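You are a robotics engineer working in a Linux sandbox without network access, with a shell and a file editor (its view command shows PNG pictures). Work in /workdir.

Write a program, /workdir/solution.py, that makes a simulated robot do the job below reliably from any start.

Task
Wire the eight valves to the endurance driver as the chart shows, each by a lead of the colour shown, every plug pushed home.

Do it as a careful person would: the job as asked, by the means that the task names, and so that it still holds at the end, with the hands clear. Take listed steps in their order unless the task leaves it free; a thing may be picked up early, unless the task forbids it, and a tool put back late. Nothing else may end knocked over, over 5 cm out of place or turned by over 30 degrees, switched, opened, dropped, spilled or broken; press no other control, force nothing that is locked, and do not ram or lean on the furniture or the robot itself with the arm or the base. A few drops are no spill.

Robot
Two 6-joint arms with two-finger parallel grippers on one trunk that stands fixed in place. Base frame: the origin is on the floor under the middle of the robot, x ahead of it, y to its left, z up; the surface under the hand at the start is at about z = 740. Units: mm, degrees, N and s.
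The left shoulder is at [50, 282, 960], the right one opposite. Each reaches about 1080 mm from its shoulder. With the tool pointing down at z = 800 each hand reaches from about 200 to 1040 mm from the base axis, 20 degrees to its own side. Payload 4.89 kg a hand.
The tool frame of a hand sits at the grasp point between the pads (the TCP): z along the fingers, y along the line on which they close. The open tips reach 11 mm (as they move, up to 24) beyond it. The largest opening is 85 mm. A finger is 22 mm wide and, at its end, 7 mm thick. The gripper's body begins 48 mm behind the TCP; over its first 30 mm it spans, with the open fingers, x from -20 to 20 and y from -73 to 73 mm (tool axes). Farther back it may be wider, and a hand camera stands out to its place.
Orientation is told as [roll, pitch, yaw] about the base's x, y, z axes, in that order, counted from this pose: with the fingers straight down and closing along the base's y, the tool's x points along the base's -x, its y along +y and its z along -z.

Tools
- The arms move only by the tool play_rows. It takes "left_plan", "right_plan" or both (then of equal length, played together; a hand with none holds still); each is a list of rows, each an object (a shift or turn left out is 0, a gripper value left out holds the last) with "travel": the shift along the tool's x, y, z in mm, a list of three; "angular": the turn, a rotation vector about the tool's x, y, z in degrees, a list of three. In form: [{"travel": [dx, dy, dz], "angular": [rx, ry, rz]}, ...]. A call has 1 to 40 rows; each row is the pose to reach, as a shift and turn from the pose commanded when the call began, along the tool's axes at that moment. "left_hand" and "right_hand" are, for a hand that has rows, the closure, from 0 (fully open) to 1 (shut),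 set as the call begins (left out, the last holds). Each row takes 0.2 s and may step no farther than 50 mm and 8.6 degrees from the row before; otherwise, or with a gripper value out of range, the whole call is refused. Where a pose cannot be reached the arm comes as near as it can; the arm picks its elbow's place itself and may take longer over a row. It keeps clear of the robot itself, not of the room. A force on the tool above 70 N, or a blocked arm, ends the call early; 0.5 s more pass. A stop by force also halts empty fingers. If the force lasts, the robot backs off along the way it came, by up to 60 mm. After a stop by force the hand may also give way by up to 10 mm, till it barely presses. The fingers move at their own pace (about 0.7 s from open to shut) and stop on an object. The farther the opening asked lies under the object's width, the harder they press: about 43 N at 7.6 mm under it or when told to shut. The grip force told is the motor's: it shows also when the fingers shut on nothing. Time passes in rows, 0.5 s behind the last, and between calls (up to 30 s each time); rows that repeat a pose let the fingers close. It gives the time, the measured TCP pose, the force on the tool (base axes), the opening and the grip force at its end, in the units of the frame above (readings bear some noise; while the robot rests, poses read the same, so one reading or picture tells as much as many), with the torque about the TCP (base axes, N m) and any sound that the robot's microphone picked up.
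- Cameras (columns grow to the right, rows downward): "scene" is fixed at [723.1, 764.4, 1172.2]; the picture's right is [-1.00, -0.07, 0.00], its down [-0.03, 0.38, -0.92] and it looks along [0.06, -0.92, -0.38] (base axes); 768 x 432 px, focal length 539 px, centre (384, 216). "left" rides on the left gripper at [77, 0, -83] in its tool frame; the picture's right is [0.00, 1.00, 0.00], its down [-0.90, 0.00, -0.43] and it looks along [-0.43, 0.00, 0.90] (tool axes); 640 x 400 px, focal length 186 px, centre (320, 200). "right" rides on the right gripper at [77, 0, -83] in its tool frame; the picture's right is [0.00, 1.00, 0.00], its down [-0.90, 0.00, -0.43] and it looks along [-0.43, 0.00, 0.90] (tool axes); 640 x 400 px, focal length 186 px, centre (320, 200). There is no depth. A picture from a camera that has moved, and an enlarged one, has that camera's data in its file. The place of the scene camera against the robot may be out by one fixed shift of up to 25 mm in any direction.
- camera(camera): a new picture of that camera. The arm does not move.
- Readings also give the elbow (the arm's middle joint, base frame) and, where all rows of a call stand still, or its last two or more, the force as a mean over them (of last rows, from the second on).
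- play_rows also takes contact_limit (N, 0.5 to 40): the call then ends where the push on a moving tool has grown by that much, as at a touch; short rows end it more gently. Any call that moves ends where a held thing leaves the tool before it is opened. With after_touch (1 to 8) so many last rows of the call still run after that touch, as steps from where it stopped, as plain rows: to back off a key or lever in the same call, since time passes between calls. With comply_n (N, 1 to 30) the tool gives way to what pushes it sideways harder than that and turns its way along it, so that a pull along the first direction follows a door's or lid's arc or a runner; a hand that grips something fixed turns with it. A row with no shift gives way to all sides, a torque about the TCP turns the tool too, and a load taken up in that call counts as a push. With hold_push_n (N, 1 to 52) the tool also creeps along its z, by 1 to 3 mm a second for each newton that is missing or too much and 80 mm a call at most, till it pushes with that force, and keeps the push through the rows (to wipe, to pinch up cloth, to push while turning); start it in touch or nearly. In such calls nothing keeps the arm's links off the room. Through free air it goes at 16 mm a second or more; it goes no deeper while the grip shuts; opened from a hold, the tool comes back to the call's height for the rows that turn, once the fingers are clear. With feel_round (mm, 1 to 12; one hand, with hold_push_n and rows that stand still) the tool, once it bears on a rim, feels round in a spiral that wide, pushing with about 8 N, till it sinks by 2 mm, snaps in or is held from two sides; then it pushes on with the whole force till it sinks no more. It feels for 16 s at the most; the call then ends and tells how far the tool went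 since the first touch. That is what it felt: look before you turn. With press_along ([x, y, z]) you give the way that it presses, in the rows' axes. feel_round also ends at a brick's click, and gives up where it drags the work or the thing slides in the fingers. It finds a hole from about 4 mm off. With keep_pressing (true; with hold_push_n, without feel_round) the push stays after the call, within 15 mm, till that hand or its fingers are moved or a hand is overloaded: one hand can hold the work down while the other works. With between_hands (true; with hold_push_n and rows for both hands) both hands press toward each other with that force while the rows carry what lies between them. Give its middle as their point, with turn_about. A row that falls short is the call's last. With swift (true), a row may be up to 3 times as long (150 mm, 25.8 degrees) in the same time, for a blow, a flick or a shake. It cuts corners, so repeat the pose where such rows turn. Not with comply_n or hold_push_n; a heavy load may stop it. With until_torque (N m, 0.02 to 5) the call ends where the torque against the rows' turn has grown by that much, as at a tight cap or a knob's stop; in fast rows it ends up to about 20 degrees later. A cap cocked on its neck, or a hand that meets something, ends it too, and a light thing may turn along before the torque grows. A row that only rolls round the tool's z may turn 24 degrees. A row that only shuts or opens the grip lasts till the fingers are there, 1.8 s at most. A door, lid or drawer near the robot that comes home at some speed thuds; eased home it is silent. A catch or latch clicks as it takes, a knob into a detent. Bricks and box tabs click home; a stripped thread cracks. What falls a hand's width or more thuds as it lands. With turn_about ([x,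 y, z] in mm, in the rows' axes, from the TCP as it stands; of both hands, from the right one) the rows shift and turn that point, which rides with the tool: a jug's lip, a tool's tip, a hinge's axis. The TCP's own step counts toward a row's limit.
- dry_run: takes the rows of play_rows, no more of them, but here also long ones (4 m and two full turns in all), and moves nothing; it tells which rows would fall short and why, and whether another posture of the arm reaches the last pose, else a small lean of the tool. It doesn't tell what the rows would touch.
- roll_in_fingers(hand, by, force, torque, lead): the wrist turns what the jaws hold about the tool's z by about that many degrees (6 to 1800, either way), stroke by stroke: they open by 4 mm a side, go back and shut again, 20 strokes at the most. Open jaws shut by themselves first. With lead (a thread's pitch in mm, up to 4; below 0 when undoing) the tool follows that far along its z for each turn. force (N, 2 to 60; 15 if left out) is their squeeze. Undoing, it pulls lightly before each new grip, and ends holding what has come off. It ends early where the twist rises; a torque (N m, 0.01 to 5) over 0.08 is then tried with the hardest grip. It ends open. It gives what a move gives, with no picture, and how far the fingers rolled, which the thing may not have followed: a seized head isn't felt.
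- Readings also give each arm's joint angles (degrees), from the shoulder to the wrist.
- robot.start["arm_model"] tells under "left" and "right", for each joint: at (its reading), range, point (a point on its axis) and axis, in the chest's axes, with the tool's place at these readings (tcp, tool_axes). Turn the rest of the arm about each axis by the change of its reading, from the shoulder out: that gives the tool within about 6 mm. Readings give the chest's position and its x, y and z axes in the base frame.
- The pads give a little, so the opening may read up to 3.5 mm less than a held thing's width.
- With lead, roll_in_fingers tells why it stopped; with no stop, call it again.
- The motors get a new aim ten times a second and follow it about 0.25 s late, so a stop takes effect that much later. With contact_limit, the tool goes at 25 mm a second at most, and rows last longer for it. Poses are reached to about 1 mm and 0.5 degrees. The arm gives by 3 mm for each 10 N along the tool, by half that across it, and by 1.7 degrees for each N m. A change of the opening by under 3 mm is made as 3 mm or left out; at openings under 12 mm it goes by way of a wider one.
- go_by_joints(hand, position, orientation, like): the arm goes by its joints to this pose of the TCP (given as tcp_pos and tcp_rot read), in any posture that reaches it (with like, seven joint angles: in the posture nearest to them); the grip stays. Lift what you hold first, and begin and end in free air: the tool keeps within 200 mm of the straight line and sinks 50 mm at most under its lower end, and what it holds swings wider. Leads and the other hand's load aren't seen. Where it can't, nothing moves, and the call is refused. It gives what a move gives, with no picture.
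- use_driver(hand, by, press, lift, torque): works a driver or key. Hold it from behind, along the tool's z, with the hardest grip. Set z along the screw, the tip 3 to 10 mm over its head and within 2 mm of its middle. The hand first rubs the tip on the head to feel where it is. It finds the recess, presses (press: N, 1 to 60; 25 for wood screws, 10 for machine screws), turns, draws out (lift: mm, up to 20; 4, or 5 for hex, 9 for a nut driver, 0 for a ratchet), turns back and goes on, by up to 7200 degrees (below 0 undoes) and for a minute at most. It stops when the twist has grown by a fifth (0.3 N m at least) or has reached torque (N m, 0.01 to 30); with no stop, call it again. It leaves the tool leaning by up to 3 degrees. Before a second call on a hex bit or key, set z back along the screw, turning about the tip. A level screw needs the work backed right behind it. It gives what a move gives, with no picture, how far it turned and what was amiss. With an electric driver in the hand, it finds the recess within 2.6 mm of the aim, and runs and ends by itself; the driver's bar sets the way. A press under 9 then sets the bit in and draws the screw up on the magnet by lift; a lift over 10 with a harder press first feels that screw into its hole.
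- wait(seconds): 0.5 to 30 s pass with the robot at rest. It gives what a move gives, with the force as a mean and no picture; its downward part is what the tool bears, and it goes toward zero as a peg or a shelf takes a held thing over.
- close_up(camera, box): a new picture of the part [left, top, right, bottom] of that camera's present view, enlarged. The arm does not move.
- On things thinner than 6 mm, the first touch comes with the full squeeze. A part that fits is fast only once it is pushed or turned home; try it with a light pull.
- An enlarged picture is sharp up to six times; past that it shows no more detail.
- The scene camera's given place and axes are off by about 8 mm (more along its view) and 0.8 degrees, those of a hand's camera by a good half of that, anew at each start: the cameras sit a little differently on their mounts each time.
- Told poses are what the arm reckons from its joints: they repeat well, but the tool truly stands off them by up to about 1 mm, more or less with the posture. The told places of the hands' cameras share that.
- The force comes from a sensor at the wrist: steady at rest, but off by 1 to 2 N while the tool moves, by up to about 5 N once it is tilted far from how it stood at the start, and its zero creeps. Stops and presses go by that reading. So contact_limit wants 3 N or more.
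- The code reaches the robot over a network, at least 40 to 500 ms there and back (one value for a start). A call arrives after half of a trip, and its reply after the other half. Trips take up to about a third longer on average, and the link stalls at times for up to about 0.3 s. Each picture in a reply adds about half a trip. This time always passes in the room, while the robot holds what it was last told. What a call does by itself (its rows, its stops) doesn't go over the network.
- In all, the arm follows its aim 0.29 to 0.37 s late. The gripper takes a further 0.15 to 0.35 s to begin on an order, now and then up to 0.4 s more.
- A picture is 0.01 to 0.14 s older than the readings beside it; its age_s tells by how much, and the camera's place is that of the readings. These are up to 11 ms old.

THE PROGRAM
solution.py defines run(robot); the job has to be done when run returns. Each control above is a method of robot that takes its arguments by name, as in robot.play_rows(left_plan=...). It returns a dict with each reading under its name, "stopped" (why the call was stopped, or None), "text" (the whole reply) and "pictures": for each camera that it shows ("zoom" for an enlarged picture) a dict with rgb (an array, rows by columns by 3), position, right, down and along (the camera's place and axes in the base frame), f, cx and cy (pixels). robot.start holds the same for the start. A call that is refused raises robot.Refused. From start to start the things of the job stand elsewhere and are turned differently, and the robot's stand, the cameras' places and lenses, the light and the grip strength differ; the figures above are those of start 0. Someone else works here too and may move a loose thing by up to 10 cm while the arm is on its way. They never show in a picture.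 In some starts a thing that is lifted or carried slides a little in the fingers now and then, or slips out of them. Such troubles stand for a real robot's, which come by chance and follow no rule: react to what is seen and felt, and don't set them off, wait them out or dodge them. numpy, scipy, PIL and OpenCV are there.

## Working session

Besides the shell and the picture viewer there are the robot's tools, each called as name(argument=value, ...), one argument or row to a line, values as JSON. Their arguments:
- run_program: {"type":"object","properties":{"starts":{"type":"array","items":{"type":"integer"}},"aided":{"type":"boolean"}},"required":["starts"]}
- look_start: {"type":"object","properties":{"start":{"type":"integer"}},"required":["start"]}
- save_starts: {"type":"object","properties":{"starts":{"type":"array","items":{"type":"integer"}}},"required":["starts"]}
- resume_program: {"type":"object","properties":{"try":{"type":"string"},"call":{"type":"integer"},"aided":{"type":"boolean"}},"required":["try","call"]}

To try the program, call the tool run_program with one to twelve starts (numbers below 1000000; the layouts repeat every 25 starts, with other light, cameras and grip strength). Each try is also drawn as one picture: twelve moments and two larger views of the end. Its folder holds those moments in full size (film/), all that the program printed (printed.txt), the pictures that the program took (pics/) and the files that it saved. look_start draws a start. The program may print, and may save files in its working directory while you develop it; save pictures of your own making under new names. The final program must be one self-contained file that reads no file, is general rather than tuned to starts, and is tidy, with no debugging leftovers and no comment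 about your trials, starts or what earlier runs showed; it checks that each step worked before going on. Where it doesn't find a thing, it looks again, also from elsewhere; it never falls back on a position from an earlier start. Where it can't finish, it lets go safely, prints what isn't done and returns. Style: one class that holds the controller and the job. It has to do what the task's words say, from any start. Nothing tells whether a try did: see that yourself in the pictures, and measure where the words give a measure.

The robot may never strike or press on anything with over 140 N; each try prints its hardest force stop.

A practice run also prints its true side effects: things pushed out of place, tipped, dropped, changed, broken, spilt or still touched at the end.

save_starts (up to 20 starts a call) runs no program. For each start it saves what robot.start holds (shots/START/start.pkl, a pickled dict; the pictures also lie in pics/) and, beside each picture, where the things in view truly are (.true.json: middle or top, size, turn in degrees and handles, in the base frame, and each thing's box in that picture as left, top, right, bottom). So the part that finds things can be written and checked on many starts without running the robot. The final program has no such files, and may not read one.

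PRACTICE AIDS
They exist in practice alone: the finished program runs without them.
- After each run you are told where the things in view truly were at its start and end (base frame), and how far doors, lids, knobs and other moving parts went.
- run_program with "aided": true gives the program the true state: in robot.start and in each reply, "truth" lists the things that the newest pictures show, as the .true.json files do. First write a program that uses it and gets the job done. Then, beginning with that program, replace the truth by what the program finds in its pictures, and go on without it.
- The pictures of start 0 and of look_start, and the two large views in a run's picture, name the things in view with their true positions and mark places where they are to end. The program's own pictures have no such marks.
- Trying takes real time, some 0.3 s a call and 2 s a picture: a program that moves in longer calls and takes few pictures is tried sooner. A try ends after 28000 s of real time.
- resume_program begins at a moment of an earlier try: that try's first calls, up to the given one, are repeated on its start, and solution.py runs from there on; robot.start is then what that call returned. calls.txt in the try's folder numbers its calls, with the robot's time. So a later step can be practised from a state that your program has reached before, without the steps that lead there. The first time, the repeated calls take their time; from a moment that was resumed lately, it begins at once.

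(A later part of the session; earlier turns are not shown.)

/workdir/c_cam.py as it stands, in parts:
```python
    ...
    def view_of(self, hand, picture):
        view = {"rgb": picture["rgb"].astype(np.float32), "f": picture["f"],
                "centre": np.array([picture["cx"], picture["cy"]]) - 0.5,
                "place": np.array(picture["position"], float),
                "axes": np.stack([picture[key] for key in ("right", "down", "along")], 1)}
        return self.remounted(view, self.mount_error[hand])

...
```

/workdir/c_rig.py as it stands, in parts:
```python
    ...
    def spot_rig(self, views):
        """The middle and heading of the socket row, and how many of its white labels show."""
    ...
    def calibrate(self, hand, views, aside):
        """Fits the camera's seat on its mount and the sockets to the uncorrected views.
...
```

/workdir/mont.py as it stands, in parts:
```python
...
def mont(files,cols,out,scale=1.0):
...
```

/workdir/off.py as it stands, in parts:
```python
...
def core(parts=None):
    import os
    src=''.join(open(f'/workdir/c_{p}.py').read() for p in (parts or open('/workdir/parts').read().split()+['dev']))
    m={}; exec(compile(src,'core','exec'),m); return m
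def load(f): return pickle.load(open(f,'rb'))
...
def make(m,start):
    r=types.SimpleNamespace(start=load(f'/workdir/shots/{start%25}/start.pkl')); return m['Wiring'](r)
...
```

run_program(
  starts=[100,201,302,403,505,606,707,808,909,116,221,323],
)

```text
start 100: the program ran to its end; ended at 886 s after 559 calls; force stops 0; side effects: none; picture: runs/019_start100/film.png
truly, at the start (base frame, mm): yellow test lead middle [1026.0, 246.0, 743.0]; yellow plug middle [924.0, 284.0, 747.0], turned -98.0 degrees; yellow plug middle [918.0, 237.0, 747.0], turned -98.0 degrees; blue test lead middle [1008.0, 135.0, 743.0]; blue plug middle [913.0, 186.0, 747.0], turned -105.0 degrees; blue plug middle [901.0, 138.0, 747.0], turned -106.0 degrees; blue test lead middle [933.0, -13.0, 743.0]; blue plug middle [831.0, 20.0, 747.0], turned -95.0 degrees; blue plug middle [827.0, -28.0, 747.0], turned -95.0 degrees; yellow test lead middle [931.0, 101.0, 744.0]; yellow plug middle [825.0, 102.0, 747.0], turned -78.0 degrees; yellow plug middle [830.0, 64.0, 747.0], turned -80.0 degrees; blue test lead middle [933.0, -198.0, 743.0]; blue plug middle [836.0, -151.0, 747.0], turned -103.0 degrees; blue plug middle [825.0, -198.0, 747.0], turned -103.0 degrees; yellow test lead middle [937.0, -104.0, 743.0]
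truly, at the end (base frame, mm): yellow test lead middle [748.0, 156.0, 828.0]; yellow plug middle [710.0, 238.0, 821.0], turned 142.0 degrees; yellow plug middle [710.0, 72.0, 807.0], turned 21.0 degrees; blue test lead middle [744.0, -168.0, 841.0]; blue plug middle [710.0, -57.0, 807.0], turned 152.0 degrees; blue plug middle [710.0, -272.0, 821.0], turned -1.0 degrees; blue test lead middle [753.0, -236.0, 832.0]; blue plug middle [710.0, -152.0, 807.0], turned 165.0 degrees; blue plug middle [710.0, -318.0, 821.0], turned 15.0 degrees; yellow test lead middle [738.0, -244.0, 848.0]; yellow plug middle [710.0, -364.0, 821.0], turned 178.0 degrees; yellow plug middle [710.0, -120.0, 807.0], turned -34.0 degrees; blue test lead middle [736.0, 164.0, 844.0]; blue plug middle [710.0, 284.0, 821.0], turned 177.0 degrees; blue plug middle [710.0, 40.0, 807.0], turned 30.0 degrees; yellow test lead middle [743.0, 87.0, 839.0]
All eight valves are wired.

start 201: the program ran to its end; ended at 1037 s after 581 calls; force stops 0; side effects: none; picture: runs/019_start201/film.png
truly, at the start (base frame, mm): yellow test lead middle [958.0, 370.0, 743.0]; yellow plug middle [850.0, 365.0, 747.0], turned -75.0 degrees; yellow plug middle [863.0, 319.0, 747.0], turned -75.0 degrees; blue test lead middle [1005.0, 235.0, 743.0]; blue plug middle [903.0, 256.0, 747.0], turned -89.0 degrees; blue plug middle [904.0, 208.0, 747.0], turned -89.0 degrees; blue test lead middle [947.0, 17.0, 743.0]; blue plug middle [856.0, 75.0, 747.0], turned -110.0 degrees; blue plug middle [840.0, 30.0, 747.0], turned -110.0 degrees; yellow test lead middle [955.0, 133.0, 743.0]; yellow plug middle [852.0, 164.0, 747.0], turned -94.0 degrees; yellow plug middle [848.0,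 116.0, 747.0], turned -94.0 degrees; blue test lead middle [967.0, -131.0, 743.0]; blue plug middle [864.0, -100.0, 747.0], turned -94.0 degrees; blue plug middle [861.0, -147.0, 747.0], turned -94.0 degrees; yellow test lead middle [892.0, -79.0, 744.0]
truly, at the end (base frame, mm): yellow test lead middle [743.0, -105.0, 819.0]; yellow plug middle [710.0, -37.0, 807.0], turned 134.0 degrees; yellow plug middle [710.0, -176.0, 821.0], turned 10.0 degrees; blue test lead middle [748.0, -189.0, 825.0]; blue plug middle [710.0, -102.0, 807.0], turned 124.0 degrees; blue plug middle [710.0, -268.0, 821.0], turned 32.0 degrees; blue test lead middle [739.0, 212.0, 844.0]; blue plug middle [710.0, 334.0, 821.0], turned 158.0 degrees; blue plug middle [710.0, 90.0, 807.0], turned 21.0 degrees; yellow test lead middle [749.0, 205.0, 831.0]; yellow plug middle [710.0, 288.0, 821.0], turned 150.0 degrees; yellow plug middle [710.0, 122.0, 807.0], turned 19.0 degrees; blue test lead middle [745.0, -115.0, 839.0]; blue plug middle [710.0, -7.0, 807.0], turned 164.0 degrees; blue plug middle [710.0, -222.0, 821.0], turned 17.0 degrees; yellow test lead middle [751.0, -193.0, 850.0]
All eight valves are wired.

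start 302: the program ran to its end; ended at 1027 s after 870 calls; force stops 0; side effects: none; picture: runs/019_start302/film.png
truly, at the start (base frame, mm): yellow test lead middle [970.0, 273.0, 743.0]; yellow plug middle [862.0, 260.0, 747.0], turned -70.0 degrees; yellow plug middle [879.0, 215.0, 747.0], turned -70.0 degrees; blue test lead middle [959.0, 193.0, 743.0]; blue plug middle [859.0, 154.0, 747.0], turned -56.0 degrees; blue plug middle [886.0, 114.0, 747.0], turned -56.0 degrees; blue test lead middle [898.0, -66.0, 743.0]; blue plug middle [799.0, -24.0, 747.0], turned -100.0 degrees; blue plug middle [791.0, -71.0, 747.0], turned -100.0 degrees; yellow test lead middle [960.0, 98.0, 743.0]; yellow plug middle [861.0, 55.0, 747.0], turned -54.0 degrees; yellow plug middle [889.0, 16.0, 747.0], turned -54.0 degrees; blue test lead middle [992.0, -224.0, 745.0]; blue plug middle [895.0, -197.0, 747.0], turned -91.0 degrees; blue plug middle [894.0, -245.0, 747.0], turned -90.0 degrees; yellow test lead middle [972.0, -152.0, 743.0]
truly, at the end (base frame, mm): yellow test lead middle [970.0, 273.0, 743.0]; yellow plug middle [862.0, 260.0, 747.0], turned -70.0 degrees; yellow plug middle [879.0, 215.0, 747.0], turned -70.0 degrees; blue test lead middle [959.0, 193.0, 743.0]; blue plug middle [859.0, 154.0, 747.0], turned -56.0 degrees; blue plug middle [886.0, 114.0, 747.0], turned -56.0 degrees; blue test lead middle [898.0, -66.0, 743.0]; blue plug middle [799.0, -24.0, 747.0], turned -100.0 degrees; blue plug middle [791.0, -71.0, 747.0], turned -100.0 degrees; yellow test lead middle [960.0, 98.0, 743.0]; yellow plug middle [861.0, 55.0, 747.0], turned -54.0 degrees; yellow plug middle [889.0, 16.0, 747.0], turned -54.0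 degrees; blue test lead middle [992.0, -224.0, 745.0]; blue plug middle [895.0, -197.0, 747.0], turned -91.0 degrees; blue plug middle [894.0, -245.0, 747.0], turned -90.0 degrees; yellow test lead middle [972.0, -152.0, 743.0]
Setback: the sockets cannot be measured
Setback: the sockets cannot be measured
Setback: the sockets cannot be measured
Setback: the sockets cannot be measured
Setback: the sockets cannot be measured
Setback: the sockets cannot be measured
Setback: the sockets cannot be measured
Setback: the sockets cannot be measured
Setback: the sockets cannot be measured
Setback: the sockets cannot be measured
Setback: the sockets cannot be measured
Setback: the sockets cannot be measured
Setback: the sockets cannot be measured
Setback: the sockets cannot be measured
Setback: the sockets cannot be measured
Setback: the sockets cannot be measured
Setback: the sockets cannot be measured
Setback: the sockets cannot be measured
Setback: the sockets cannot be measured
Setback: the sockets cannot be measured
Setback: the sockets cannot be measured
Setback: the sockets cannot be measured
Setback: the sockets cannot be measured
Setback: the sockets cannot be measured
Setback: the sockets cannot be measured
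Setback: the sockets cannot be measured
Setback: the sockets cannot be measured
Setback: the sockets cannot be measured
Setback: the sockets cannot be measured
Setback: the sockets cannot be measured
Not done: no valve is wired.

start 403: the program ran to its end; ended at 888 s after 587 calls; force stops 0; side effects: none; picture: runs/019_start403/film.png
truly, at the start (base frame, mm): yellow test lead middle [1002.0, 302.0, 744.0]; yellow plug middle [908.0, 360.0, 747.0], turned -111.0 degrees; yellow plug middle [899.0, 317.0, 747.0], turned -115.0 degrees; blue test lead middle [932.0, 257.0, 744.0]; blue plug middle [826.0, 271.0, 747.0], turned -84.0 degrees; blue plug middle [828.0, 223.0, 747.0], turned -85.0 degrees; blue test lead middle [919.0, 63.0, 743.0]; blue plug middle [811.0, 69.0, 747.0], turned -80.0 degrees; blue plug middle [819.0, 22.0, 747.0], turned -80.0 degrees; yellow test lead middle [938.0, 164.0, 743.0]; yellow plug middle [830.0, 175.0, 747.0], turned -83.0 degrees; yellow plug middle [836.0, 127.0, 747.0], turned -83.0 degrees; blue test lead middle [919.0, -112.0, 743.0]; blue plug middle [807.0, -103.0, 747.0], turned -81.0 degrees; blue plug middle [824.0, -149.0, 747.0], turned -89.0 degrees; yellow test lead middle [948.0, -33.0, 743.0]
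truly, at the end (base frame, mm): yellow test lead middle [748.0, -107.0, 817.0]; yellow plug middle [710.0, -37.0, 808.0], turned 142.0 degrees; yellow plug middle [711.0, -176.0, 821.0], turned -3.0 degrees; blue test lead middle [746.0, -117.0, 840.0]; blue plug middle [711.0, -222.0, 821.0], turned -179.0 degrees; blue plug middle [710.0, -6.0, 807.0], turned -16.0 degrees; blue test lead middle [752.0, -186.0, 831.0]; blue plug middle [710.0, -102.0, 807.0], turned 162.0 degrees; blue plug middle [710.0, -268.0, 821.0], turned 16.0 degrees; yellow test lead middle [738.0, -193.0, 846.0]; yellow plug middle [710.0, -70.0, 807.0], turned 146.0 degrees; yellow plug middle [710.0, -314.0, 821.0], turned 4.0 degrees; blue test lead middle [738.0, 214.0, 846.0]; blue plug middle [710.0, 334.0, 821.0], turned -180.0 degrees; blue plug middle [710.0, 90.0, 807.0], turned 35.0 degrees; yellow test lead middle [744.0, 135.0, 836.0]
Setback: the hanging plug is not in sight
Setback: the lead slipped out of the fingers
All eight valves are wired.

start 505: the program ran to its end; ended at 892 s after 565 calls; force stops 0; side effects: none; picture: runs/019_start505/film.png
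truly, at the start (base frame, mm): yellow test lead middle [962.0, 248.0, 743.0]; yellow plug middle [867.0, 300.0, 747.0], turned -106.0 degrees; yellow plug middle [854.0, 254.0, 747.0], turned -106.0 degrees; blue test lead middle [924.0, 175.0, 743.0]; blue plug middle [823.0, 213.0, 747.0], turned -97.0 degrees; blue plug middle [817.0, 165.0, 747.0], turned -97.0 degrees; blue test lead middle [926.0, 33.0, 743.0]; blue plug middle [818.0, 36.0, 747.0], turned -79.0 degrees; blue plug middle [827.0, -11.0, 747.0], turned -79.0 degrees; yellow test lead middle [933.0, 107.0, 743.0]; yellow plug middle [826.0, 123.0, 747.0], turned -86.0 degrees; yellow plug middle [830.0, 75.0, 747.0], turned -86.0 degrees; blue test lead middle [933.0, -204.0, 744.0]; blue plug middle [835.0, -154.0, 747.0], turned -103.0 degrees; blue plug middle [827.0, -201.0, 747.0], turned -104.0 degrees; yellow test lead middle [918.0, -92.0, 743.0]
truly, at the end (base frame, mm): yellow test lead middle [748.0, -156.0, 816.0]; yellow plug middle [710.0, -87.0, 807.0], turned 139.0 degrees; yellow plug middle [710.0, -226.0, 821.0], turned 6.0 degrees; blue test lead middle [749.0, 77.0, 822.0]; blue plug middle [710.0, 146.0, 821.0], turned 169.0 degrees; blue plug middle [710.0, 7.0, 807.0], turned 20.0 degrees; blue test lead middle [753.0, -236.0, 833.0]; blue plug middle [710.0, -152.0, 807.0], turned 160.0 degrees; blue plug middle [710.0, -318.0, 821.0], turned 18.0 degrees; yellow test lead middle [744.0, 85.0, 835.0]; yellow plug middle [710.0, 192.0, 821.0], turned 159.0 degrees; yellow plug middle [710.0, -23.0, 807.0], turned 19.0 degrees; blue test lead middle [731.0, 157.0, 881.0]; blue plug middle [710.0, 40.0, 807.0], turned 104.0 degrees; blue plug middle [710.0, 284.0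, 821.0], turned 92.0 degrees; yellow test lead middle [753.0, 155.0, 834.0]
All eight valves are wired.

start 606: the program ran to its end; ended at 925 s after 541 calls; force stops 0; side effects: none; picture: runs/019_start606/film.png
truly, at the start (base frame, mm): yellow test lead middle [960.0, 318.0, 743.0]; yellow plug middle [858.0, 350.0, 747.0], turned -95.0 degrees; yellow plug middle [851.0, 306.0, 747.0], turned -94.0 degrees; blue test lead middle [998.0, 246.0, 743.0]; blue plug middle [892.0, 226.0, 747.0], turned -67.0 degrees; blue plug middle [908.0, 190.0, 747.0], turned -71.0 degrees; blue test lead middle [976.0, 43.0, 744.0]; blue plug middle [874.0, 80.0, 747.0], turned -98.0 degrees; blue plug middle [870.0, 35.0, 747.0], turned -97.0 degrees; yellow test lead middle [901.0, 66.0, 743.0]; yellow plug middle [805.0, 117.0, 747.0], turned -106.0 degrees; yellow plug middle [793.0, 71.0, 747.0], turned -106.0 degrees; blue test lead middle [928.0, -134.0, 743.0]; blue plug middle [828.0, -95.0, 747.0], turned -99.0 degrees; blue plug middle [821.0, -142.0, 747.0], turned -99.0 degrees; yellow test lead middle [910.0, -5.0, 743.0]
truly, at the end (base frame, mm): yellow test lead middle [746.0, -106.0, 819.0]; yellow plug middle [710.0, -37.0, 807.0], turned 137.0 degrees; yellow plug middle [710.0, -176.0, 820.0], turned 9.0 degrees; blue test lead middle [753.0, -189.0, 835.0]; blue plug middle [710.0, -102.0, 807.0], turned 144.0 degrees; blue plug middle [710.0, -268.0, 821.0], turned 9.0 degrees; blue test lead middle [741.0, 212.0, 847.0]; blue plug middle [710.0, 334.0, 821.0], turned 165.0 degrees; blue plug middle [710.0, 90.0, 807.0], turned 18.0 degrees; yellow test lead middle [678.0, -192.0, 863.0]; yellow plug middle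 [710.0, -314.0, 821.0], turned 29.0 degrees; yellow plug middle [710.0, -70.0, 807.0], turned 173.0 degrees; blue test lead middle [745.0, -114.0, 838.0]; blue plug middle [710.0, -6.0, 807.0], turned 163.0 degrees; blue plug middle [710.0, -222.0, 821.0], turned 13.0 degrees; yellow test lead middle [744.0, 134.0, 837.0]
All eight valves are wired.

start 707: the program ran to its end; ended at 963 s after 581 calls; force stops 0; side effects: none; picture: runs/019_start707/film.png
truly, at the start (base frame, mm): yellow test lead middle [995.0, 356.0, 744.0]; yellow plug middle [900.0, 410.0, 747.0], turned -111.0 degrees; yellow plug middle [890.0, 371.0, 747.0], turned -110.0 degrees; blue test lead middle [965.0, 336.0, 745.0]; blue plug middle [866.0, 337.0, 748.0], turned 82.0 degrees; blue plug middle [865.0, 299.0, 747.0], turned 114.0 degrees; blue test lead middle [942.0, 107.0, 743.0]; blue plug middle [836.0, 129.0, 747.0], turned -89.0 degrees; blue plug middle [837.0, 81.0, 747.0], turned -89.0 degrees; yellow test lead middle [911.0, 177.0, 743.0]; yellow plug middle [815.0, 225.0, 747.0], turned -104.0 degrees; yellow plug middle [803.0, 178.0, 747.0], turned -104.0 degrees; blue test lead middle [947.0, -87.0, 759.0]; blue plug middle [840.0, -77.0, 747.0], turned 62.0 degrees; blue plug middle [851.0, -114.0, 747.0], turned 139.0 degrees; yellow test lead middle [946.0, -34.0, 743.0]
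truly, at the end (base frame, mm): yellow test lead middle [743.0, -59.0, 812.0]; yellow plug middle [710.0, 13.0, 807.0], turned 141.0 degrees; yellow plug middle [710.0, -126.0, 821.0], turned 2.0 degrees; blue test lead middle [729.0, 268.0, 880.0]; blue plug middle [710.0, 140.0, 807.0], turned 121.0 degrees; blue plug middle [710.0, 384.0, 821.0], turned 50.0 degrees; blue test lead middle [742.0, -67.0, 838.0]; blue plug middle [710.0, 44.0, 807.0], turned 146.0 degrees; blue plug middle [710.0, -172.0, 821.0], turned 4.0 degrees; yellow test lead middle [678.0, -141.0, 863.0]; yellow plug middle [710.0, -264.0, 821.0], turned 27.0 degrees; yellow plug middle [710.0, -20.0, 807.0], turned 167.0 degrees; blue test lead middle [736.0, -127.0, 819.0]; blue plug middle [710.0, -52.0, 807.0], turned 79.0 degrees; blue plug middle [710.0, -218.0, 821.0], turned 88.0 degrees; yellow test lead middle [743.0, 185.0, 838.0]
All eight valves are wired.

start 808: the program ran to its end; ended at 950 s after 577 calls; force stops 0; side effects: none; picture: runs/019_start808/film.png
truly, at the start (base frame, mm): yellow test lead middle [975.0, 307.0, 743.0]; yellow plug middle [886.0, 370.0, 747.0], turned -113.0 degrees; yellow plug middle [868.0, 325.0, 747.0], turned -113.0 degrees; blue test lead middle [914.0, 229.0, 743.0]; blue plug middle [809.0, 254.0, 747.0], turned -90.0 degrees; blue plug middle [809.0, 206.0, 747.0], turned -90.0 degrees; blue test lead middle [912.0, 34.0, 744.0]; blue plug middle [827.0, 81.0, 747.0], turned -100.0 degrees; blue plug middle [796.0, 35.0, 747.0], turned -96.0 degrees; yellow test lead middle [980.0, 131.0, 743.0]; yellow plug middle [890.0, 160.0, 747.0], turned -116.0 degrees; yellow plug middle [869.0, 116.0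, 747.0], turned -116.0 degrees; blue test lead middle [990.0, -119.0, 743.0]; blue plug middle [888.0, -103.0, 747.0], turned -88.0 degrees; blue plug middle [890.0, -151.0, 747.0], turned -88.0 degrees; yellow test lead middle [919.0, -6.0, 744.0]
truly, at the end (base frame, mm): yellow test lead middle [749.0, -108.0, 816.0]; yellow plug middle [710.0, -37.0, 807.0], turned 142.0 degrees; yellow plug middle [710.0, -176.0, 821.0], turned 6.0 degrees; blue test lead middle [752.0, -190.0, 832.0]; blue plug middle [710.0, -102.0, 807.0], turned 149.0 degrees; blue plug middle [710.0, -268.0, 821.0], turned 7.0 degrees; blue test lead middle [740.0, 212.0, 843.0]; blue plug middle [710.0, 334.0, 821.0], turned 171.0 degrees; blue plug middle [710.0, 90.0, 807.0], turned 12.0 degrees; yellow test lead middle [738.0, 137.0, 838.0]; yellow plug middle [710.0, 242.0, 821.0], turned 122.0 degrees; yellow plug middle [710.0, 26.0, 807.0], turned 80.0 degrees; blue test lead middle [743.0, -114.0, 834.0]; blue plug middle [710.0, -6.0, 807.0], turned 156.0 degrees; blue plug middle [710.0, -222.0, 821.0], turned 39.0 degrees; yellow test lead middle [739.0, -193.0, 846.0]
All eight valves are wired.

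start 909: the program ran to its end; ended at 1035 s after 551 calls; force stops 0; side effects: none; picture: runs/019_start909/film.png
truly, at the start (base frame, mm): yellow test lead middle [931.0, 370.0, 743.0]; yellow plug middle [824.0, 384.0, 747.0], turned -85.0 degrees; yellow plug middle [828.0, 337.0, 747.0], turned -85.0 degrees; blue test lead middle [975.0, 216.0, 743.0]; blue plug middle [875.0, 255.0, 747.0], turned -98.0 degrees; blue plug middle [868.0, 207.0, 747.0], turned -98.0 degrees; blue test lead middle [921.0, 31.0, 743.0]; blue plug middle [823.0, 76.0, 747.0], turned -102.0 degrees; blue plug middle [814.0, 29.0, 747.0], turned -102.0 degrees; yellow test lead middle [978.0, 141.0, 743.0]; yellow plug middle [873.0, 160.0, 747.0], turned -90.0 degrees; yellow plug middle [873.0, 112.0, 747.0], turned -90.0 degrees; blue test lead middle [927.0, -115.0, 743.0]; blue plug middle [820.0, -98.0, 747.0], turned -86.0 degrees; blue plug middle [823.0, -146.0, 747.0], turned -86.0 degrees; yellow test lead middle [932.0, -46.0, 743.0]
truly, at the end (base frame, mm): yellow test lead middle [744.0, -105.0, 817.0]; yellow plug middle [710.0, -37.0, 807.0], turned 143.0 degrees; yellow plug middle [710.0, -176.0, 821.0], turned 6.0 degrees; blue test lead middle [752.0, -189.0, 832.0]; blue plug middle [710.0, -102.0, 807.0], turned 149.0 degrees; blue plug middle [710.0, -268.0, 821.0], turned 8.0 degrees; blue test lead middle [744.0, -114.0, 837.0]; blue plug middle [710.0, -6.0, 807.0], turned 162.0 degrees; blue plug middle [710.0, -222.0, 821.0], turned 19.0 degrees; yellow test lead middle [750.0, 206.0, 829.0]; yellow plug middle [710.0, 288.0, 821.0], turned 145.0 degrees; yellow plug middle [710.0, 122.0, 807.0], turned 38.0 degrees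; blue test lead middle [737.0, 214.0, 846.0]; blue plug middle [710.0, 334.0, 821.0], turned -179.0 degrees; blue plug middle [710.0, 90.0, 807.0], turned 29.0 degrees; yellow test lead middle [743.0, 135.0, 834.0]
All eight valves are wired.

start 116: the program ran to its end; ended at 847 s after 574 calls; force stops 0; side effects: none; picture: runs/019_start116/film.png
truly, at the start (base frame, mm): yellow test lead middle [984.0, 421.0, 743.0]; yellow plug middle [881.0, 456.0, 747.0], turned -96.0 degrees; yellow plug middle [876.0, 408.0, 747.0], turned -96.0 degrees; blue test lead middle [996.0, 279.0, 744.0]; blue plug middle [903.0, 291.0, 747.0], turned -105.0 degrees; blue plug middle [891.0, 245.0, 747.0], turned -105.0 degrees; blue test lead middle [897.0, 132.0, 743.0]; blue plug middle [797.0, 172.0, 747.0], turned -98.0 degrees; blue plug middle [790.0, 124.0, 747.0], turned -98.0 degrees; yellow test lead middle [926.0, 254.0, 743.0]; yellow plug middle [823.0, 290.0, 747.0], turned -93.0 degrees; yellow plug middle [820.0, 242.0, 747.0], turned -93.0 degrees; blue test lead middle [937.0, -57.0, 743.0]; blue plug middle [854.0, -7.0, 747.0], turned -124.0 degrees; blue plug middle [827.0, -47.0, 747.0], turned -124.0 degrees; yellow test lead middle [925.0, 52.0, 743.0]
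truly, at the end (base frame, mm): yellow test lead middle [744.0, -6.0, 814.0]; yellow plug middle [710.0, 63.0, 808.0], turned 137.0 degrees; yellow plug middle [710.0, -76.0, 821.0], turned 9.0 degrees; blue test lead middle [734.0, 314.0, 842.0]; blue plug middle [710.0, 434.0, 821.0], turned 123.0 degrees; blue plug middle [710.0, 190.0, 807.0], turned 85.0 degrees; blue test lead middle [744.0, 228.0, 816.0]; blue plug middle [710.0, 296.0, 821.0], turned 165.0 degrees; blue plug middle [710.0, 157.0, 807.0], turned 21.0 degrees; yellow test lead middle [669.0, 235.0, 846.0]; yellow plug middle [710.0, 126.0, 807.0], turned 33.0 degrees; yellow plug middle [710.0, 342.0, 821.0], turned -175.0 degrees; blue test lead middle [738.0, -17.0, 835.0]; blue plug middle [710.0, 93.0, 807.0], turned 145.0 degrees; blue plug middle [710.0, -122.0, 821.0], turned 47.0 degrees; yellow test lead middle [746.0, 309.0, 827.0]
All eight valves are wired.

start 221: the program ran to its end; ended at 844 s after 561 calls; force stops 0; side effects: none; picture: runs/019_start221/film.png
truly, at the start (base frame, mm): yellow test lead middle [1016.0, 291.0, 743.0]; yellow plug middle [920.0, 339.0, 747.0], turned -104.0 degrees; yellow plug middle [908.0, 293.0, 747.0], turned -104.0 degrees; blue test lead middle [1032.0, 211.0, 743.0]; blue plug middle [936.0, 242.0, 747.0], turned -109.0 degrees; blue plug middle [921.0, 197.0, 747.0], turned -109.0 degrees; blue test lead middle [961.0, 22.0, 743.0]; blue plug middle [865.0, 71.0, 747.0], turned -104.0 degrees; blue plug middle [853.0, 24.0, 747.0], turned -104.0 degrees; yellow test lead middle [950.0, 143.0, 743.0]; yellow plug middle [845.0, 165.0, 747.0], turned -90.0 degrees; yellow plug middle [845.0, 117.0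, 747.0], turned -90.0 degrees; blue test lead middle [987.0, -128.0, 743.0]; blue plug middle [885.0, -109.0, 747.0], turned -90.0 degrees; blue plug middle [885.0, -157.0, 747.0], turned -90.0 degrees; yellow test lead middle [911.0, -106.0, 744.0]
truly, at the end (base frame, mm): yellow test lead middle [748.0, 206.0, 829.0]; yellow plug middle [710.0, 288.0, 821.0], turned 143.0 degrees; yellow plug middle [710.0, 122.0, 807.0], turned 21.0 degrees; blue test lead middle [739.0, -115.0, 835.0]; blue plug middle [710.0, -6.0, 807.0], turned 143.0 degrees; blue plug middle [710.0, -222.0, 821.0], turned 44.0 degrees; blue test lead middle [749.0, -190.0, 828.0]; blue plug middle [710.0, -103.0, 807.0], turned 150.0 degrees; blue plug middle [710.0, -268.0, 821.0], turned 7.0 degrees; yellow test lead middle [746.0, -108.0, 812.0]; yellow plug middle [710.0, -37.0, 807.0], turned 133.0 degrees; yellow plug middle [710.0, -176.0, 821.0], turned 6.0 degrees; blue test lead middle [736.0, 215.0, 843.0]; blue plug middle [710.0, 334.0, 821.0], turned 169.0 degrees; blue plug middle [710.0, 90.0, 807.0], turned 53.0 degrees; yellow test lead middle [738.0, -193.0, 841.0]
All eight valves are wired.

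start 323: the program ran to its end; ended at 1048 s after 581 calls; force stops 0; side effects: none; picture: runs/019_start323/film.png
truly, at the start (base frame, mm): yellow test lead middle [1000.0, 354.0, 743.0]; yellow plug middle [892.0, 366.0, 747.0], turned -84.0 degrees; yellow plug middle [898.0, 318.0, 747.0], turned -84.0 degrees; blue test lead middle [960.0, 216.0, 743.0]; blue plug middle [862.0, 261.0, 747.0], turned -101.0 degrees; blue plug middle [852.0, 214.0, 747.0], turned -102.0 degrees; blue test lead middle [898.0, 53.0, 743.0]; blue plug middle [792.0, 72.0, 747.0], turned -87.0 degrees; blue plug middle [794.0, 24.0, 747.0], turned -87.0 degrees; yellow test lead middle [955.0, 144.0, 760.0]; yellow plug middle [905.0, 162.0, 747.0], turned -105.0 degrees; yellow plug middle [893.0, 115.0, 747.0], turned -105.0 degrees; blue test lead middle [996.0, -151.0, 743.0]; blue plug middle [912.0, -83.0, 747.0], turned -116.0 degrees; blue plug middle [891.0, -126.0, 747.0], turned -116.0 degrees; yellow test lead middle [895.0, -45.0, 743.0]
truly, at the end (base frame, mm): yellow test lead middle [750.0, -105.0, 825.0]; yellow plug middle [710.0, -37.0, 808.0], turned 138.0 degrees; yellow plug middle [710.0, -176.0, 821.0], turned 3.0 degrees; blue test lead middle [751.0, 128.0, 825.0]; blue plug middle [709.0, 196.0, 821.0], turned 179.0 degrees; blue plug middle [710.0, 57.0, 807.0], turned 23.0 degrees; blue test lead middle [745.0, -115.0, 838.0]; blue plug middle [710.0, -7.0, 807.0], turned 163.0 degrees; blue plug middle [710.0, -222.0, 821.0], turned 20.0 degrees; yellow test lead middle [716.0, 157.0, 862.0]; yellow plug middle [710.0, 242.0, 821.0], turned 120.0 degrees; yellow plug middle [709.0, 26.0, 807.0], turned 0.0 degrees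; blue test lead middle [740.0, 214.0, 845.0]; blue plug middle [710.0, 334.0, 821.0], turned 179.0 degrees; blue plug middle [710.0, 90.0, 807.0], turned 28.0 degrees; yellow test lead middle [743.0, -194.0, 869.0]
Setback: the lead is no longer there
All eight valves are wired.
```

```bash
cd /workdir && ls runs/019_start302 runs/019_start302/pics | head -60 && head -40 runs/019_start302/calls.txt | cut -c1-200; cat off.py; cat mont.py
```

```text
runs/019_start302:
calls.txt
film
film.png
pics
printed.txt
solution.py

runs/019_start302/pics:
000_left.json
000_left.png
000_right.json
000_right.png
000_scene.json
000_scene.png
002_left.json
002_left.png
003_right.json
003_right.png
006_left.json
006_left.png
007_right.json
007_right.png
009_left.json
009_left.png
010_right.json
010_right.png
013_left.json
013_left.png
014_right.json
014_right.png
016_left.json
016_left.png
017_right.json
017_right.png
020_left.json
020_left.png
021_right.json
021_right.png
023_right.json
023_right.png
026_right.json
026_right.png
028_right.json
028_right.png
037_left.json
037_left.png
038_right.json
038_right.png
041_left.json
041_left.png
042_right.json
042_right.png
044_left.json
044_left.png
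045_right.json
045_right.png
048_left.json
048_left.png
049_right.json
1 2.1 s play_rows
2 2.3 s camera
3 2.4 s camera
4 5.0 s play_rows
5 5.2 s camera
6 5.3 s camera
7 7.8 s play_rows
8 7.9 s camera
9 8.1 s camera
10 10.5 s play_rows
11 10.6 s camera
12 10.8 s camera
13 13.7 s play_rows
14 13.8 s camera
15 14.0 s camera
16 15.8 s play_rows
17 16.0 s camera
18 16.2 s camera
19 20.0 s play_rows
20 20.1 s camera
21 22.4 s play_rows
22 22.5 s camera
23 24.3 s play_rows
24 24.4 s camera
25 27.5 s wait
26 29.5 s play_rows
27 30.9 s play_rows
28 32.9 s play_rows
29 34.3 s play_rows
30 36.4 s play_rows
31 36.5 s camera
32 36.7 s camera
33 39.4 s play_rows
34 39.5 s camera
35 39.6 s camera
36 42.1 s play_rows
37 42.2 s camera
38 42.4 s camera
39 44.8 s play_rows
40 44.9 s camera
import pickle,glob,types,numpy as np,cv2,time,sys
from mont import mont
np.set_printoptions(precision=2,suppress=True,linewidth=200)
def core(parts=None):
    import os
    src=''.join(open(f'/workdir/c_{p}.py').read() for p in (parts or open('/workdir/parts').read().split()+['dev']))
    m={}; exec(compile(src,'core','exec'),m); return m
def load(f): return pickle.load(open(f,'rb'))
def pic(f): return list(load(f)['pictures'].values())[-1]
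def make(m,start):
    r=types.SimpleNamespace(start=load(f'/workdir/shots/{start%25}/start.pkl')); return m['Wiring'](r)
def draw(W,view,plugs,gripped=False,im=None,k=1):
    if im is None:
        im=np.ascontiguousarray(view['rgb'][:,:,::-1].astype(np.uint8)); im=cv2.resize(im,None,fx=k,fy=k,interpolation=cv2.INTER_CUBIC)
    for p in plugs:
        if p is None: continue
        mk=W.outline(view['place'],p['middle'],p['axis'],gripped)
        for (u,v),kk in zip((W.project(view,W.outline_points(view['place'],p['middle'],p['axis'],mk))+0.5)*k-0.5,mk[:,3]):
            cv2.circle(im,(int(u*16),int(v*16)),14,(0,0,255) if kk else (0,255,0),-1,cv2.LINE_AA,4)
    return im
import cv2,numpy as np,sys
def mont(files,cols,out,scale=1.0):
    ims=[cv2.imread(f) if isinstance(f,str) else f for f in files]
    ims=[cv2.resize(i,None,fx=scale,fy=scale,interpolation=cv2.INTER_AREA if scale<1 else cv2.INTER_CUBIC) for i in ims]
    h=max(i.shape[0] for i in ims);w=max(i.shape[1] for i in ims)
    rows=(len(ims)+cols-1)//cols
    M=np.zeros((rows*h,cols*w,3),np.uint8)
    for k,i in enumerate(ims):
        if i.ndim==2: i=cv2.cvtColor(i,cv2.COLOR_GRAY2BGR)
        M[k//cols*h:k//cols*h+i.shape[0],k%cols*w:k%cols*w+i.shape[1]]=i
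    cv2.imwrite(out,M)
```

View /workdir/runs/019_start302/film.png

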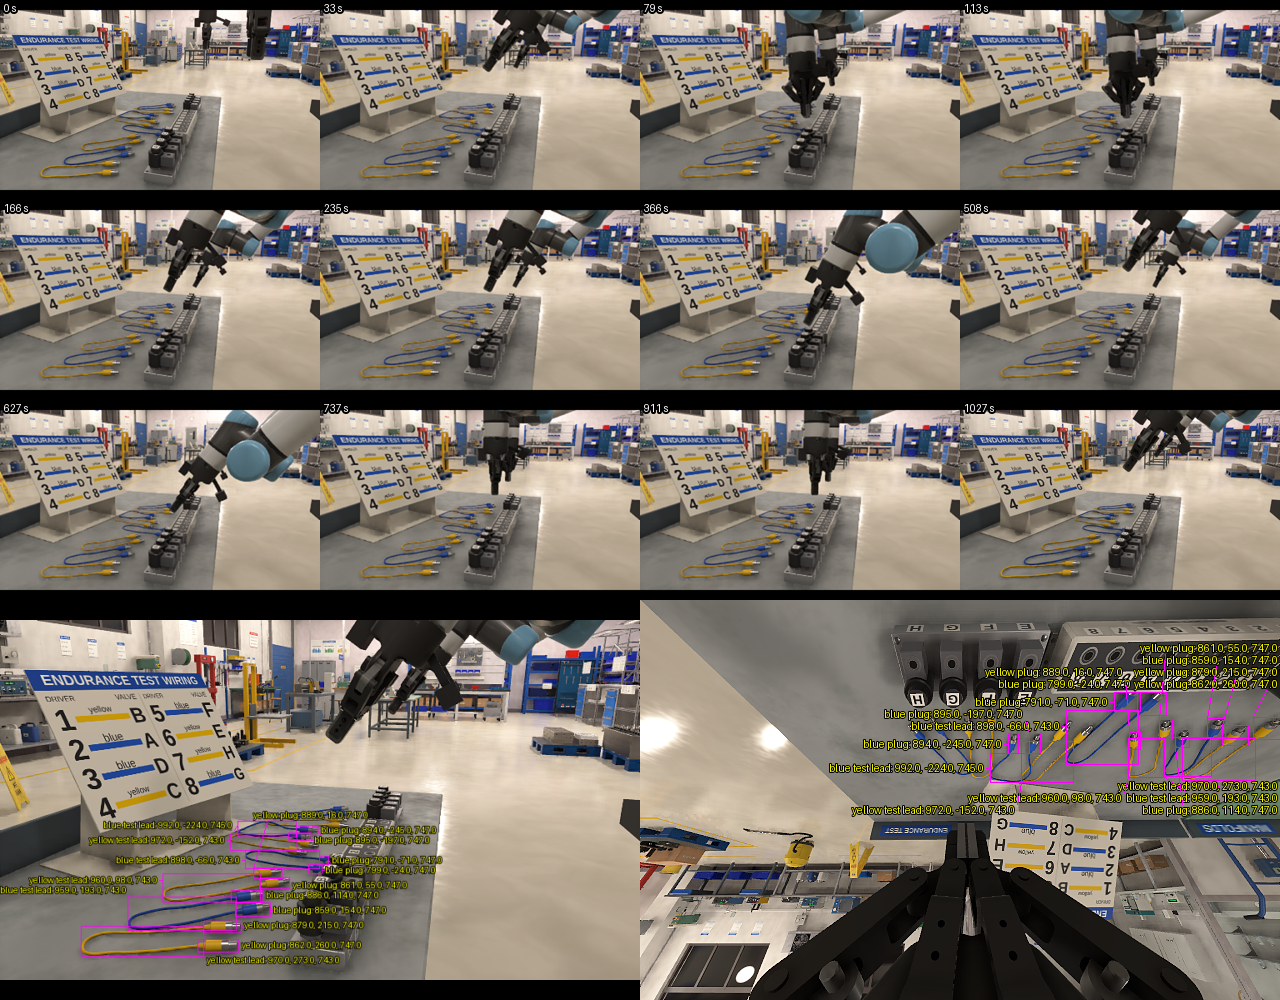

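```bash
cd /workdir && cat > t24.py <<'EOF'
import json,sys,glob
from off import *
m=core()
def picof(f):
    j=json.load(open(f[:-4]+'.json')); j['rgb']=cv2.imread(f)[:,:,::-1].copy()
    return j
print(open('runs/019_start302/pics/002_left.json').read())
print([f.split('/')[-1] for f in sorted(glob.glob('runs/019_start302/pics/*.png'))])
EOF
python t24.py; python -c "
from mont import mont
import glob
fs=sorted(glob.glob('runs/019_start302/pics/*_right.png'))[2:10]
mont(fs,2,'v/a.png')"
```

```text
{"position": [662.3, 179.6, 1122.8], "right": [-0.0017, 1.0, 0.0041], "down": [0.9047, -0.0002, 0.4261], "along": [0.4261, 0.0044, -0.9047], "f": 186.5, "cx": 320.0, "cy": 200.0, "age_s": 0.041}
['000_left.png', '000_right.png', '000_scene.png', '002_left.png', '003_right.png', '006_left.png', '007_right.png', '009_left.png', '010_right.png', '013_left.png', '014_right.png', '016_left.png', '017_right.png', '020_left.png', '021_right.png', '023_right.png', '026_right.png', '028_right.png', '037_left.png', '038_right.png', '041_left.png', '042_right.png', '044_left.png', '045_right.png', '048_left.png', '049_right.png', '051_left.png', '052_right.png', '055_left.png', '056_right.png', '058_right.png', '061_right.png', '063_right.png', '072_left.png', '073_right.png', '076_left.png', '077_right.png', '079_left.png', '080_right.png', '083_left.png', '084_right.png', '086_left.png', '087_right.png', '090_left.png', '091_right.png', '093_right.png', '096_right.png', '098_right.png', '107_left.png', '108_right.png', '111_left.png', '112_right.png', '114_left.png', '115_right.png', '117_left.png', '118_right.png', '121_left.png', '122_right.png', '124_left.png', '125_right.png', '128_right.png', '130_right.png', '132_right.png', '141_left.png', '142_right.png', '144_left.png', '145_right.png',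 '147_left.png', '148_right.png', '151_left.png', '152_right.png', '154_left.png', '155_right.png', '157_left.png', '158_right.png', '161_right.png', '163_right.png', '165_right.png', '173_left.png', '174_right.png', '177_left.png', '178_right.png', '180_left.png', '181_right.png', '183_left.png', '184_right.png', '186_left.png', '187_right.png', '190_left.png', '191_right.png', '193_right.png', '195_right.png', '197_right.png', '205_left.png', '206_right.png', '209_left.png', '210_right.png', '212_left.png', '213_right.png', '215_left.png', '216_right.png', '218_left.png', '219_right.png', '221_left.png', '222_right.png', '225_right.png', '227_right.png', '229_right.png', '237_left.png', '238_right.png', '240_left.png', '241_right.png', '243_left.png', '245_right.png', '247_left.png', '248_right.png', '250_left.png', '251_right.png', '253_left.png', '254_right.png', '256_right.png', '259_right.png', '261_right.png', '269_left.png', '270_right.png', '272_left.png', '273_right.png', '275_left.png', '276_right.png', '278_left.png', '279_right.png', '281_left.png', '282_right.png', '284_left.png', '285_right.png', '288_right.png', '290_right.png', '292_right.png', '300_left.png', '301_right.png', '303_left.png', '304_right.png', '306_left.png', '307_right.png', '309_left.png', '310_right.png', '312_left.png', '313_right.png', '315_left.png', '316_right.png', '319_right.png', '321_right.png', '323_right.png', '330_left.png', '331_right.png', '334_left.png', '335_right.png', '337_left.png', '338_right.png', '340_left.png', '341_right.png', '343_left.png', '344_right.png', '346_left.png', '347_right.png', '349_right.png', '351_right.png', '354_right.png', '361_left.png', '362_right.png', '364_left.png', '365_right.png', '367_left.png', '368_right.png', '371_left.png', '372_right.png',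 '374_left.png', '375_right.png', '377_left.png', '378_right.png', '380_right.png', '382_right.png', '384_right.png', '392_left.png', '393_right.png', '395_left.png', '396_right.png', '398_left.png', '399_right.png', '401_left.png', '402_right.png', '404_left.png', '405_right.png', '407_left.png', '408_right.png', '410_right.png', '413_right.png', '415_right.png', '422_left.png', '423_right.png', '425_left.png', '426_right.png', '428_left.png', '429_right.png', '431_left.png', '432_right.png', '435_left.png', '436_right.png', '438_left.png', '439_right.png', '441_right.png', '443_right.png', '445_right.png', '452_left.png', '453_right.png', '456_left.png', '457_right.png', '459_left.png', '460_right.png', '462_left.png', '463_right.png', '465_left.png', '466_right.png', '468_left.png', '469_right.png', '471_right.png', '473_right.png', '475_right.png', '483_left.png', '484_right.png', '486_left.png', '487_right.png', '489_left.png', '490_right.png', '492_left.png', '493_right.png', '495_left.png', '496_right.png', '498_left.png', '499_right.png', '501_right.png', '503_right.png', '506_right.png', '513_left.png', '514_right.png', '516_left.png', '517_right.png', '519_left.png', '520_right.png', '522_left.png', '523_right.png', '525_left.png', '526_right.png', '528_left.png', '529_right.png', '532_right.png', '534_right.png', '536_right.png', '543_left.png', '544_right.png', '546_left.png', '547_right.png', '549_left.png', '550_right.png', '552_left.png', '553_right.png', '555_left.png', '556_right.png', '559_left.png', '560_right.png', '562_right.png', '564_right.png', '566_right.png', '573_left.png', '574_right.png', '576_left.png', '577_right.png', '579_left.png', '580_right.png', '582_left.png', '583_right.png', '586_left.png', '587_right.png', '589_left.png', '590_right.png',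 '592_right.png', '594_right.png', '596_right.png', '603_left.png', '604_right.png', '606_left.png', '607_right.png', '609_left.png', '610_right.png', '612_left.png', '613_right.png', '616_left.png', '617_right.png', '619_left.png', '620_right.png', '622_right.png', '624_right.png', '626_right.png', '633_left.png', '634_right.png', '636_left.png', '637_right.png', '639_left.png', '640_right.png', '642_left.png', '643_right.png', '645_left.png', '646_right.png', '649_left.png', '650_right.png', '652_right.png', '654_right.png', '656_right.png', '663_left.png', '664_right.png', '666_left.png', '667_right.png', '669_left.png', '670_right.png', '672_left.png', '673_right.png', '675_left.png', '676_right.png', '678_left.png', '679_right.png', '682_right.png', '684_right.png', '686_right.png', '693_left.png', '694_right.png', '696_left.png', '697_right.png', '699_left.png', '700_right.png', '702_left.png', '703_right.png', '705_left.png', '706_right.png', '708_left.png', '709_right.png', '711_right.png', '713_right.png', '715_right.png', '723_left.png', '724_right.png', '726_left.png', '727_right.png', '729_left.png', '730_right.png', '732_left.png', '733_right.png', '735_left.png', '736_right.png', '738_left.png', '739_right.png', '741_right.png', '743_right.png', '745_right.png', '753_left.png', '754_right.png', '756_left.png', '757_right.png', '759_left.png', '760_right.png', '762_left.png', '763_right.png', '765_left.png', '766_right.png', '768_left.png', '769_right.png', '771_right.png', '773_right.png', '775_right.png', '782_left.png', '783_right.png', '785_left.png', '786_right.png', '789_left.png', '790_right.png', '792_left.png', '793_right.png', '795_left.png', '796_right.png', '798_left.png', '799_right.png', '801_right.png', '803_right.png', '805_right.png', '812_left.png',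 '813_right.png', '815_left.png', '816_right.png', '818_left.png', '819_right.png', '821_left.png', '822_right.png', '824_left.png', '825_right.png', '827_left.png', '828_right.png', '831_right.png', '833_right.png', '835_right.png', '842_left.png', '843_right.png', '845_left.png', '846_right.png', '848_left.png', '849_right.png', '851_left.png', '852_right.png', '854_left.png', '855_right.png', '857_left.png', '858_right.png', '860_right.png', '862_right.png', '864_right.png', '872_left.png', '873_right.png', '875_left.png', '876_right.png', '878_left.png', '879_right.png', '881_left.png', '882_right.png', '884_left.png', '885_right.png', '887_left.png', '888_right.png', '890_right.png', '892_right.png', '894_right.png', '901_left.png', '902_right.png', '904_left.png', '905_right.png', '907_left.png', '908_right.png', '910_left.png', '911_right.png', '913_left.png', '914_right.png', '916_left.png', '917_right.png', '920_right.png', '922_right.png', '924_right.png']
```

View /workdir/v/a.png

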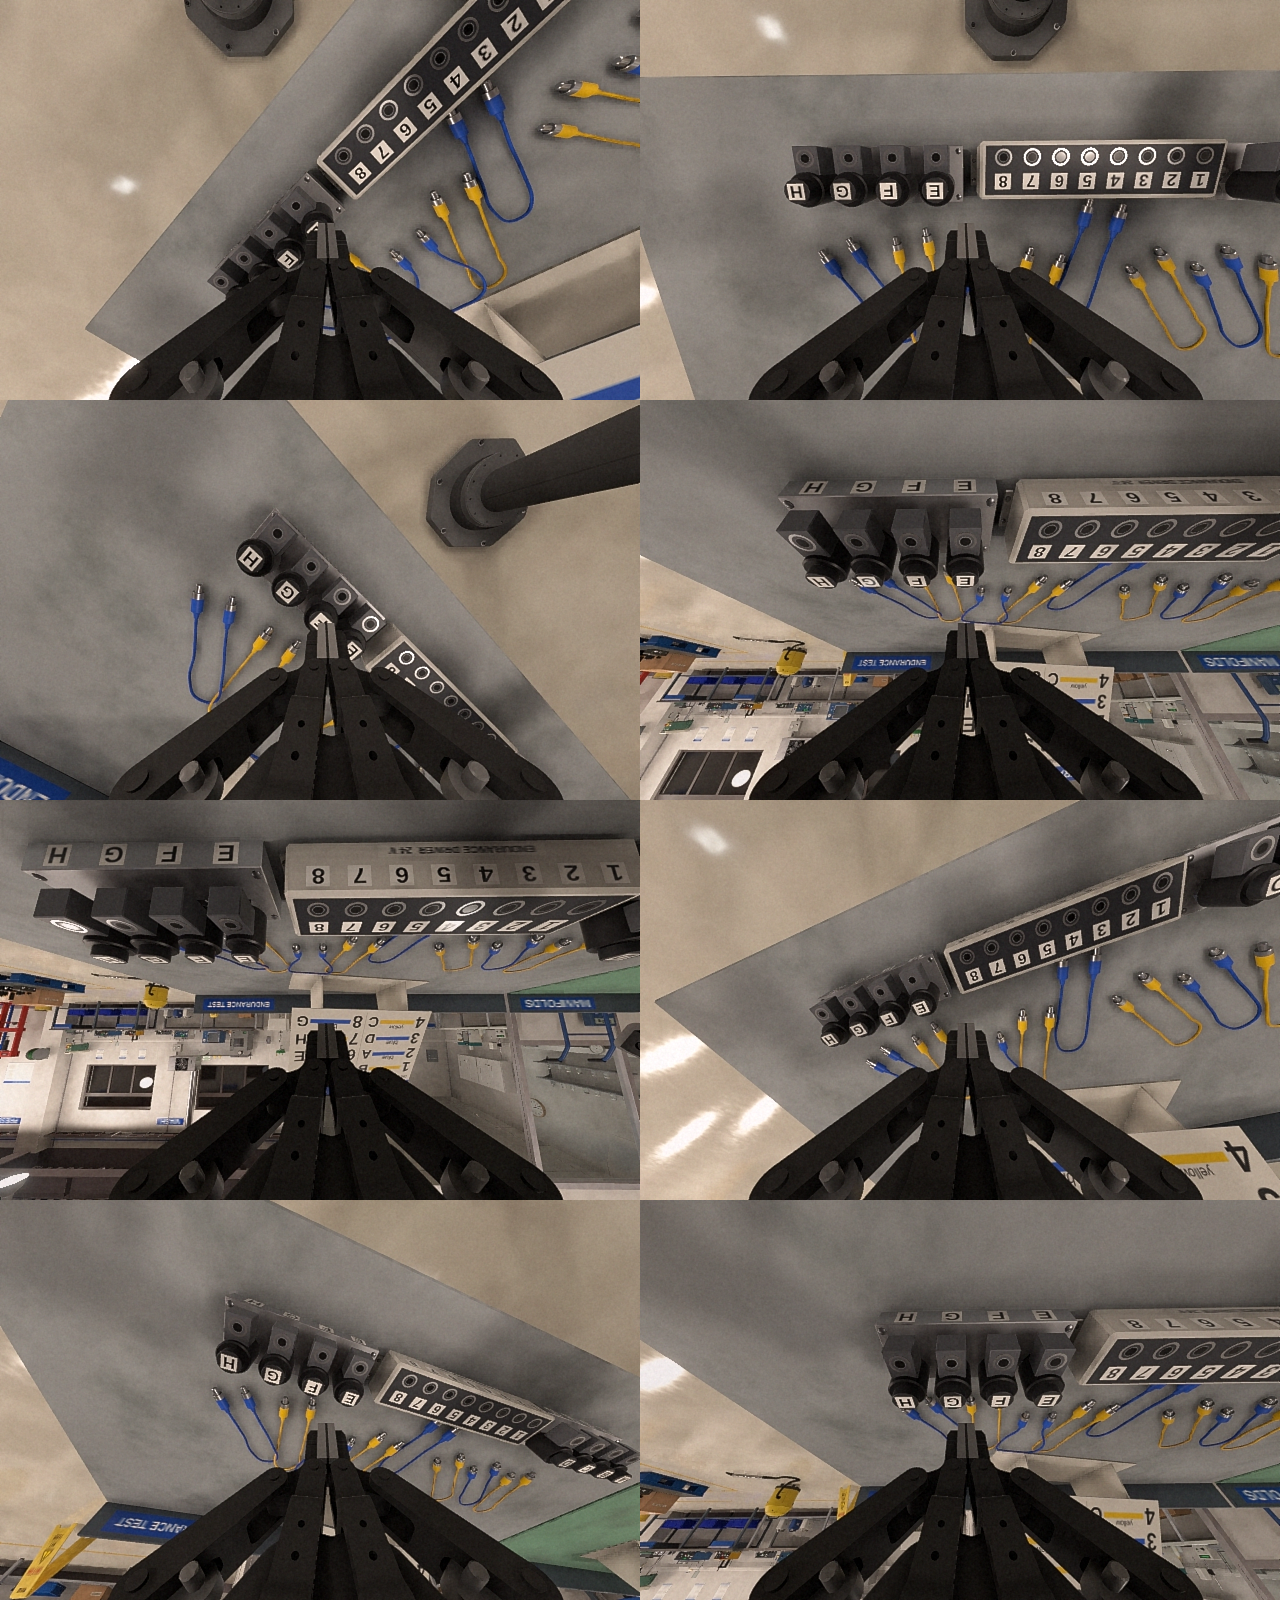

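```bash
cd /workdir && cat > cal.py <<'EOF'
import json,sys,glob
from off import *
def picof(f):
    j=json.load(open(f[:-4]+'.json')); j['rgb']=cv2.imread(f)[:,:,::-1].copy()
    return j
def setup(m,run,n=5):
    W=make(m,0); W.note=lambda t: print('   ',t)
    W.mount_error={h:np.zeros(6) for h in m['HANDS']}
    V={h:[W.view_of(h,picof(f)) for f in sorted(glob.glob(f'{run}/pics/*_{h}.png'))[1:2+n]] for h in m['HANDS']}
    c,mid,hd=W.spot_rig([V[h][0] for h in m['HANDS']]); W.rig=(mid,hd)
    return W,{h:V[h][1:] for h in V},c
EOF
cat > t24.py <<'EOF'
from cal import *
m=core()
W,V,c=setup(m,'runs/019_start302',8)
print(c,W.rig)
for h,n in (('left',5),('right',5),('right',8)):
    for a in (0,-12,12):
        print(h,n,a,W.calibrate(h,V[h][:n],a))
EOF
python t24.py
```

```text
13.647508 (array([696., -86.]), np.float64(-0.5))
    left: 47/47 28 [ 8 12  8  9 10] [708.79 -89.2  740.29   0.02  -0.08   0.1    0.65  -0.    -0.     0.    -0.21   4.41   9.1   -0.77  -0.48  -0.65]
left 5 0 True
    left: 47/47 28 [ 8 12  8  9 10] [708.79 -89.2  740.29   0.02  -0.07   0.1    0.65   0.    -0.    -0.    -0.21   4.41   9.1   -0.77  -0.49  -0.65]
left 5 -12 True
    left: 47/47 28 [ 8 12  8  9 10] [708.79 -89.2  740.29   0.02  -0.08   0.09   0.65  -0.     0.    -0.    -0.21   4.41   9.1   -0.77  -0.49  -0.65]
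left 5 12 True
right 5 0 False
right 5 -12 False
right 5 12 False
right 8 0 False
right 8 -12 False
right 8 12 False
```

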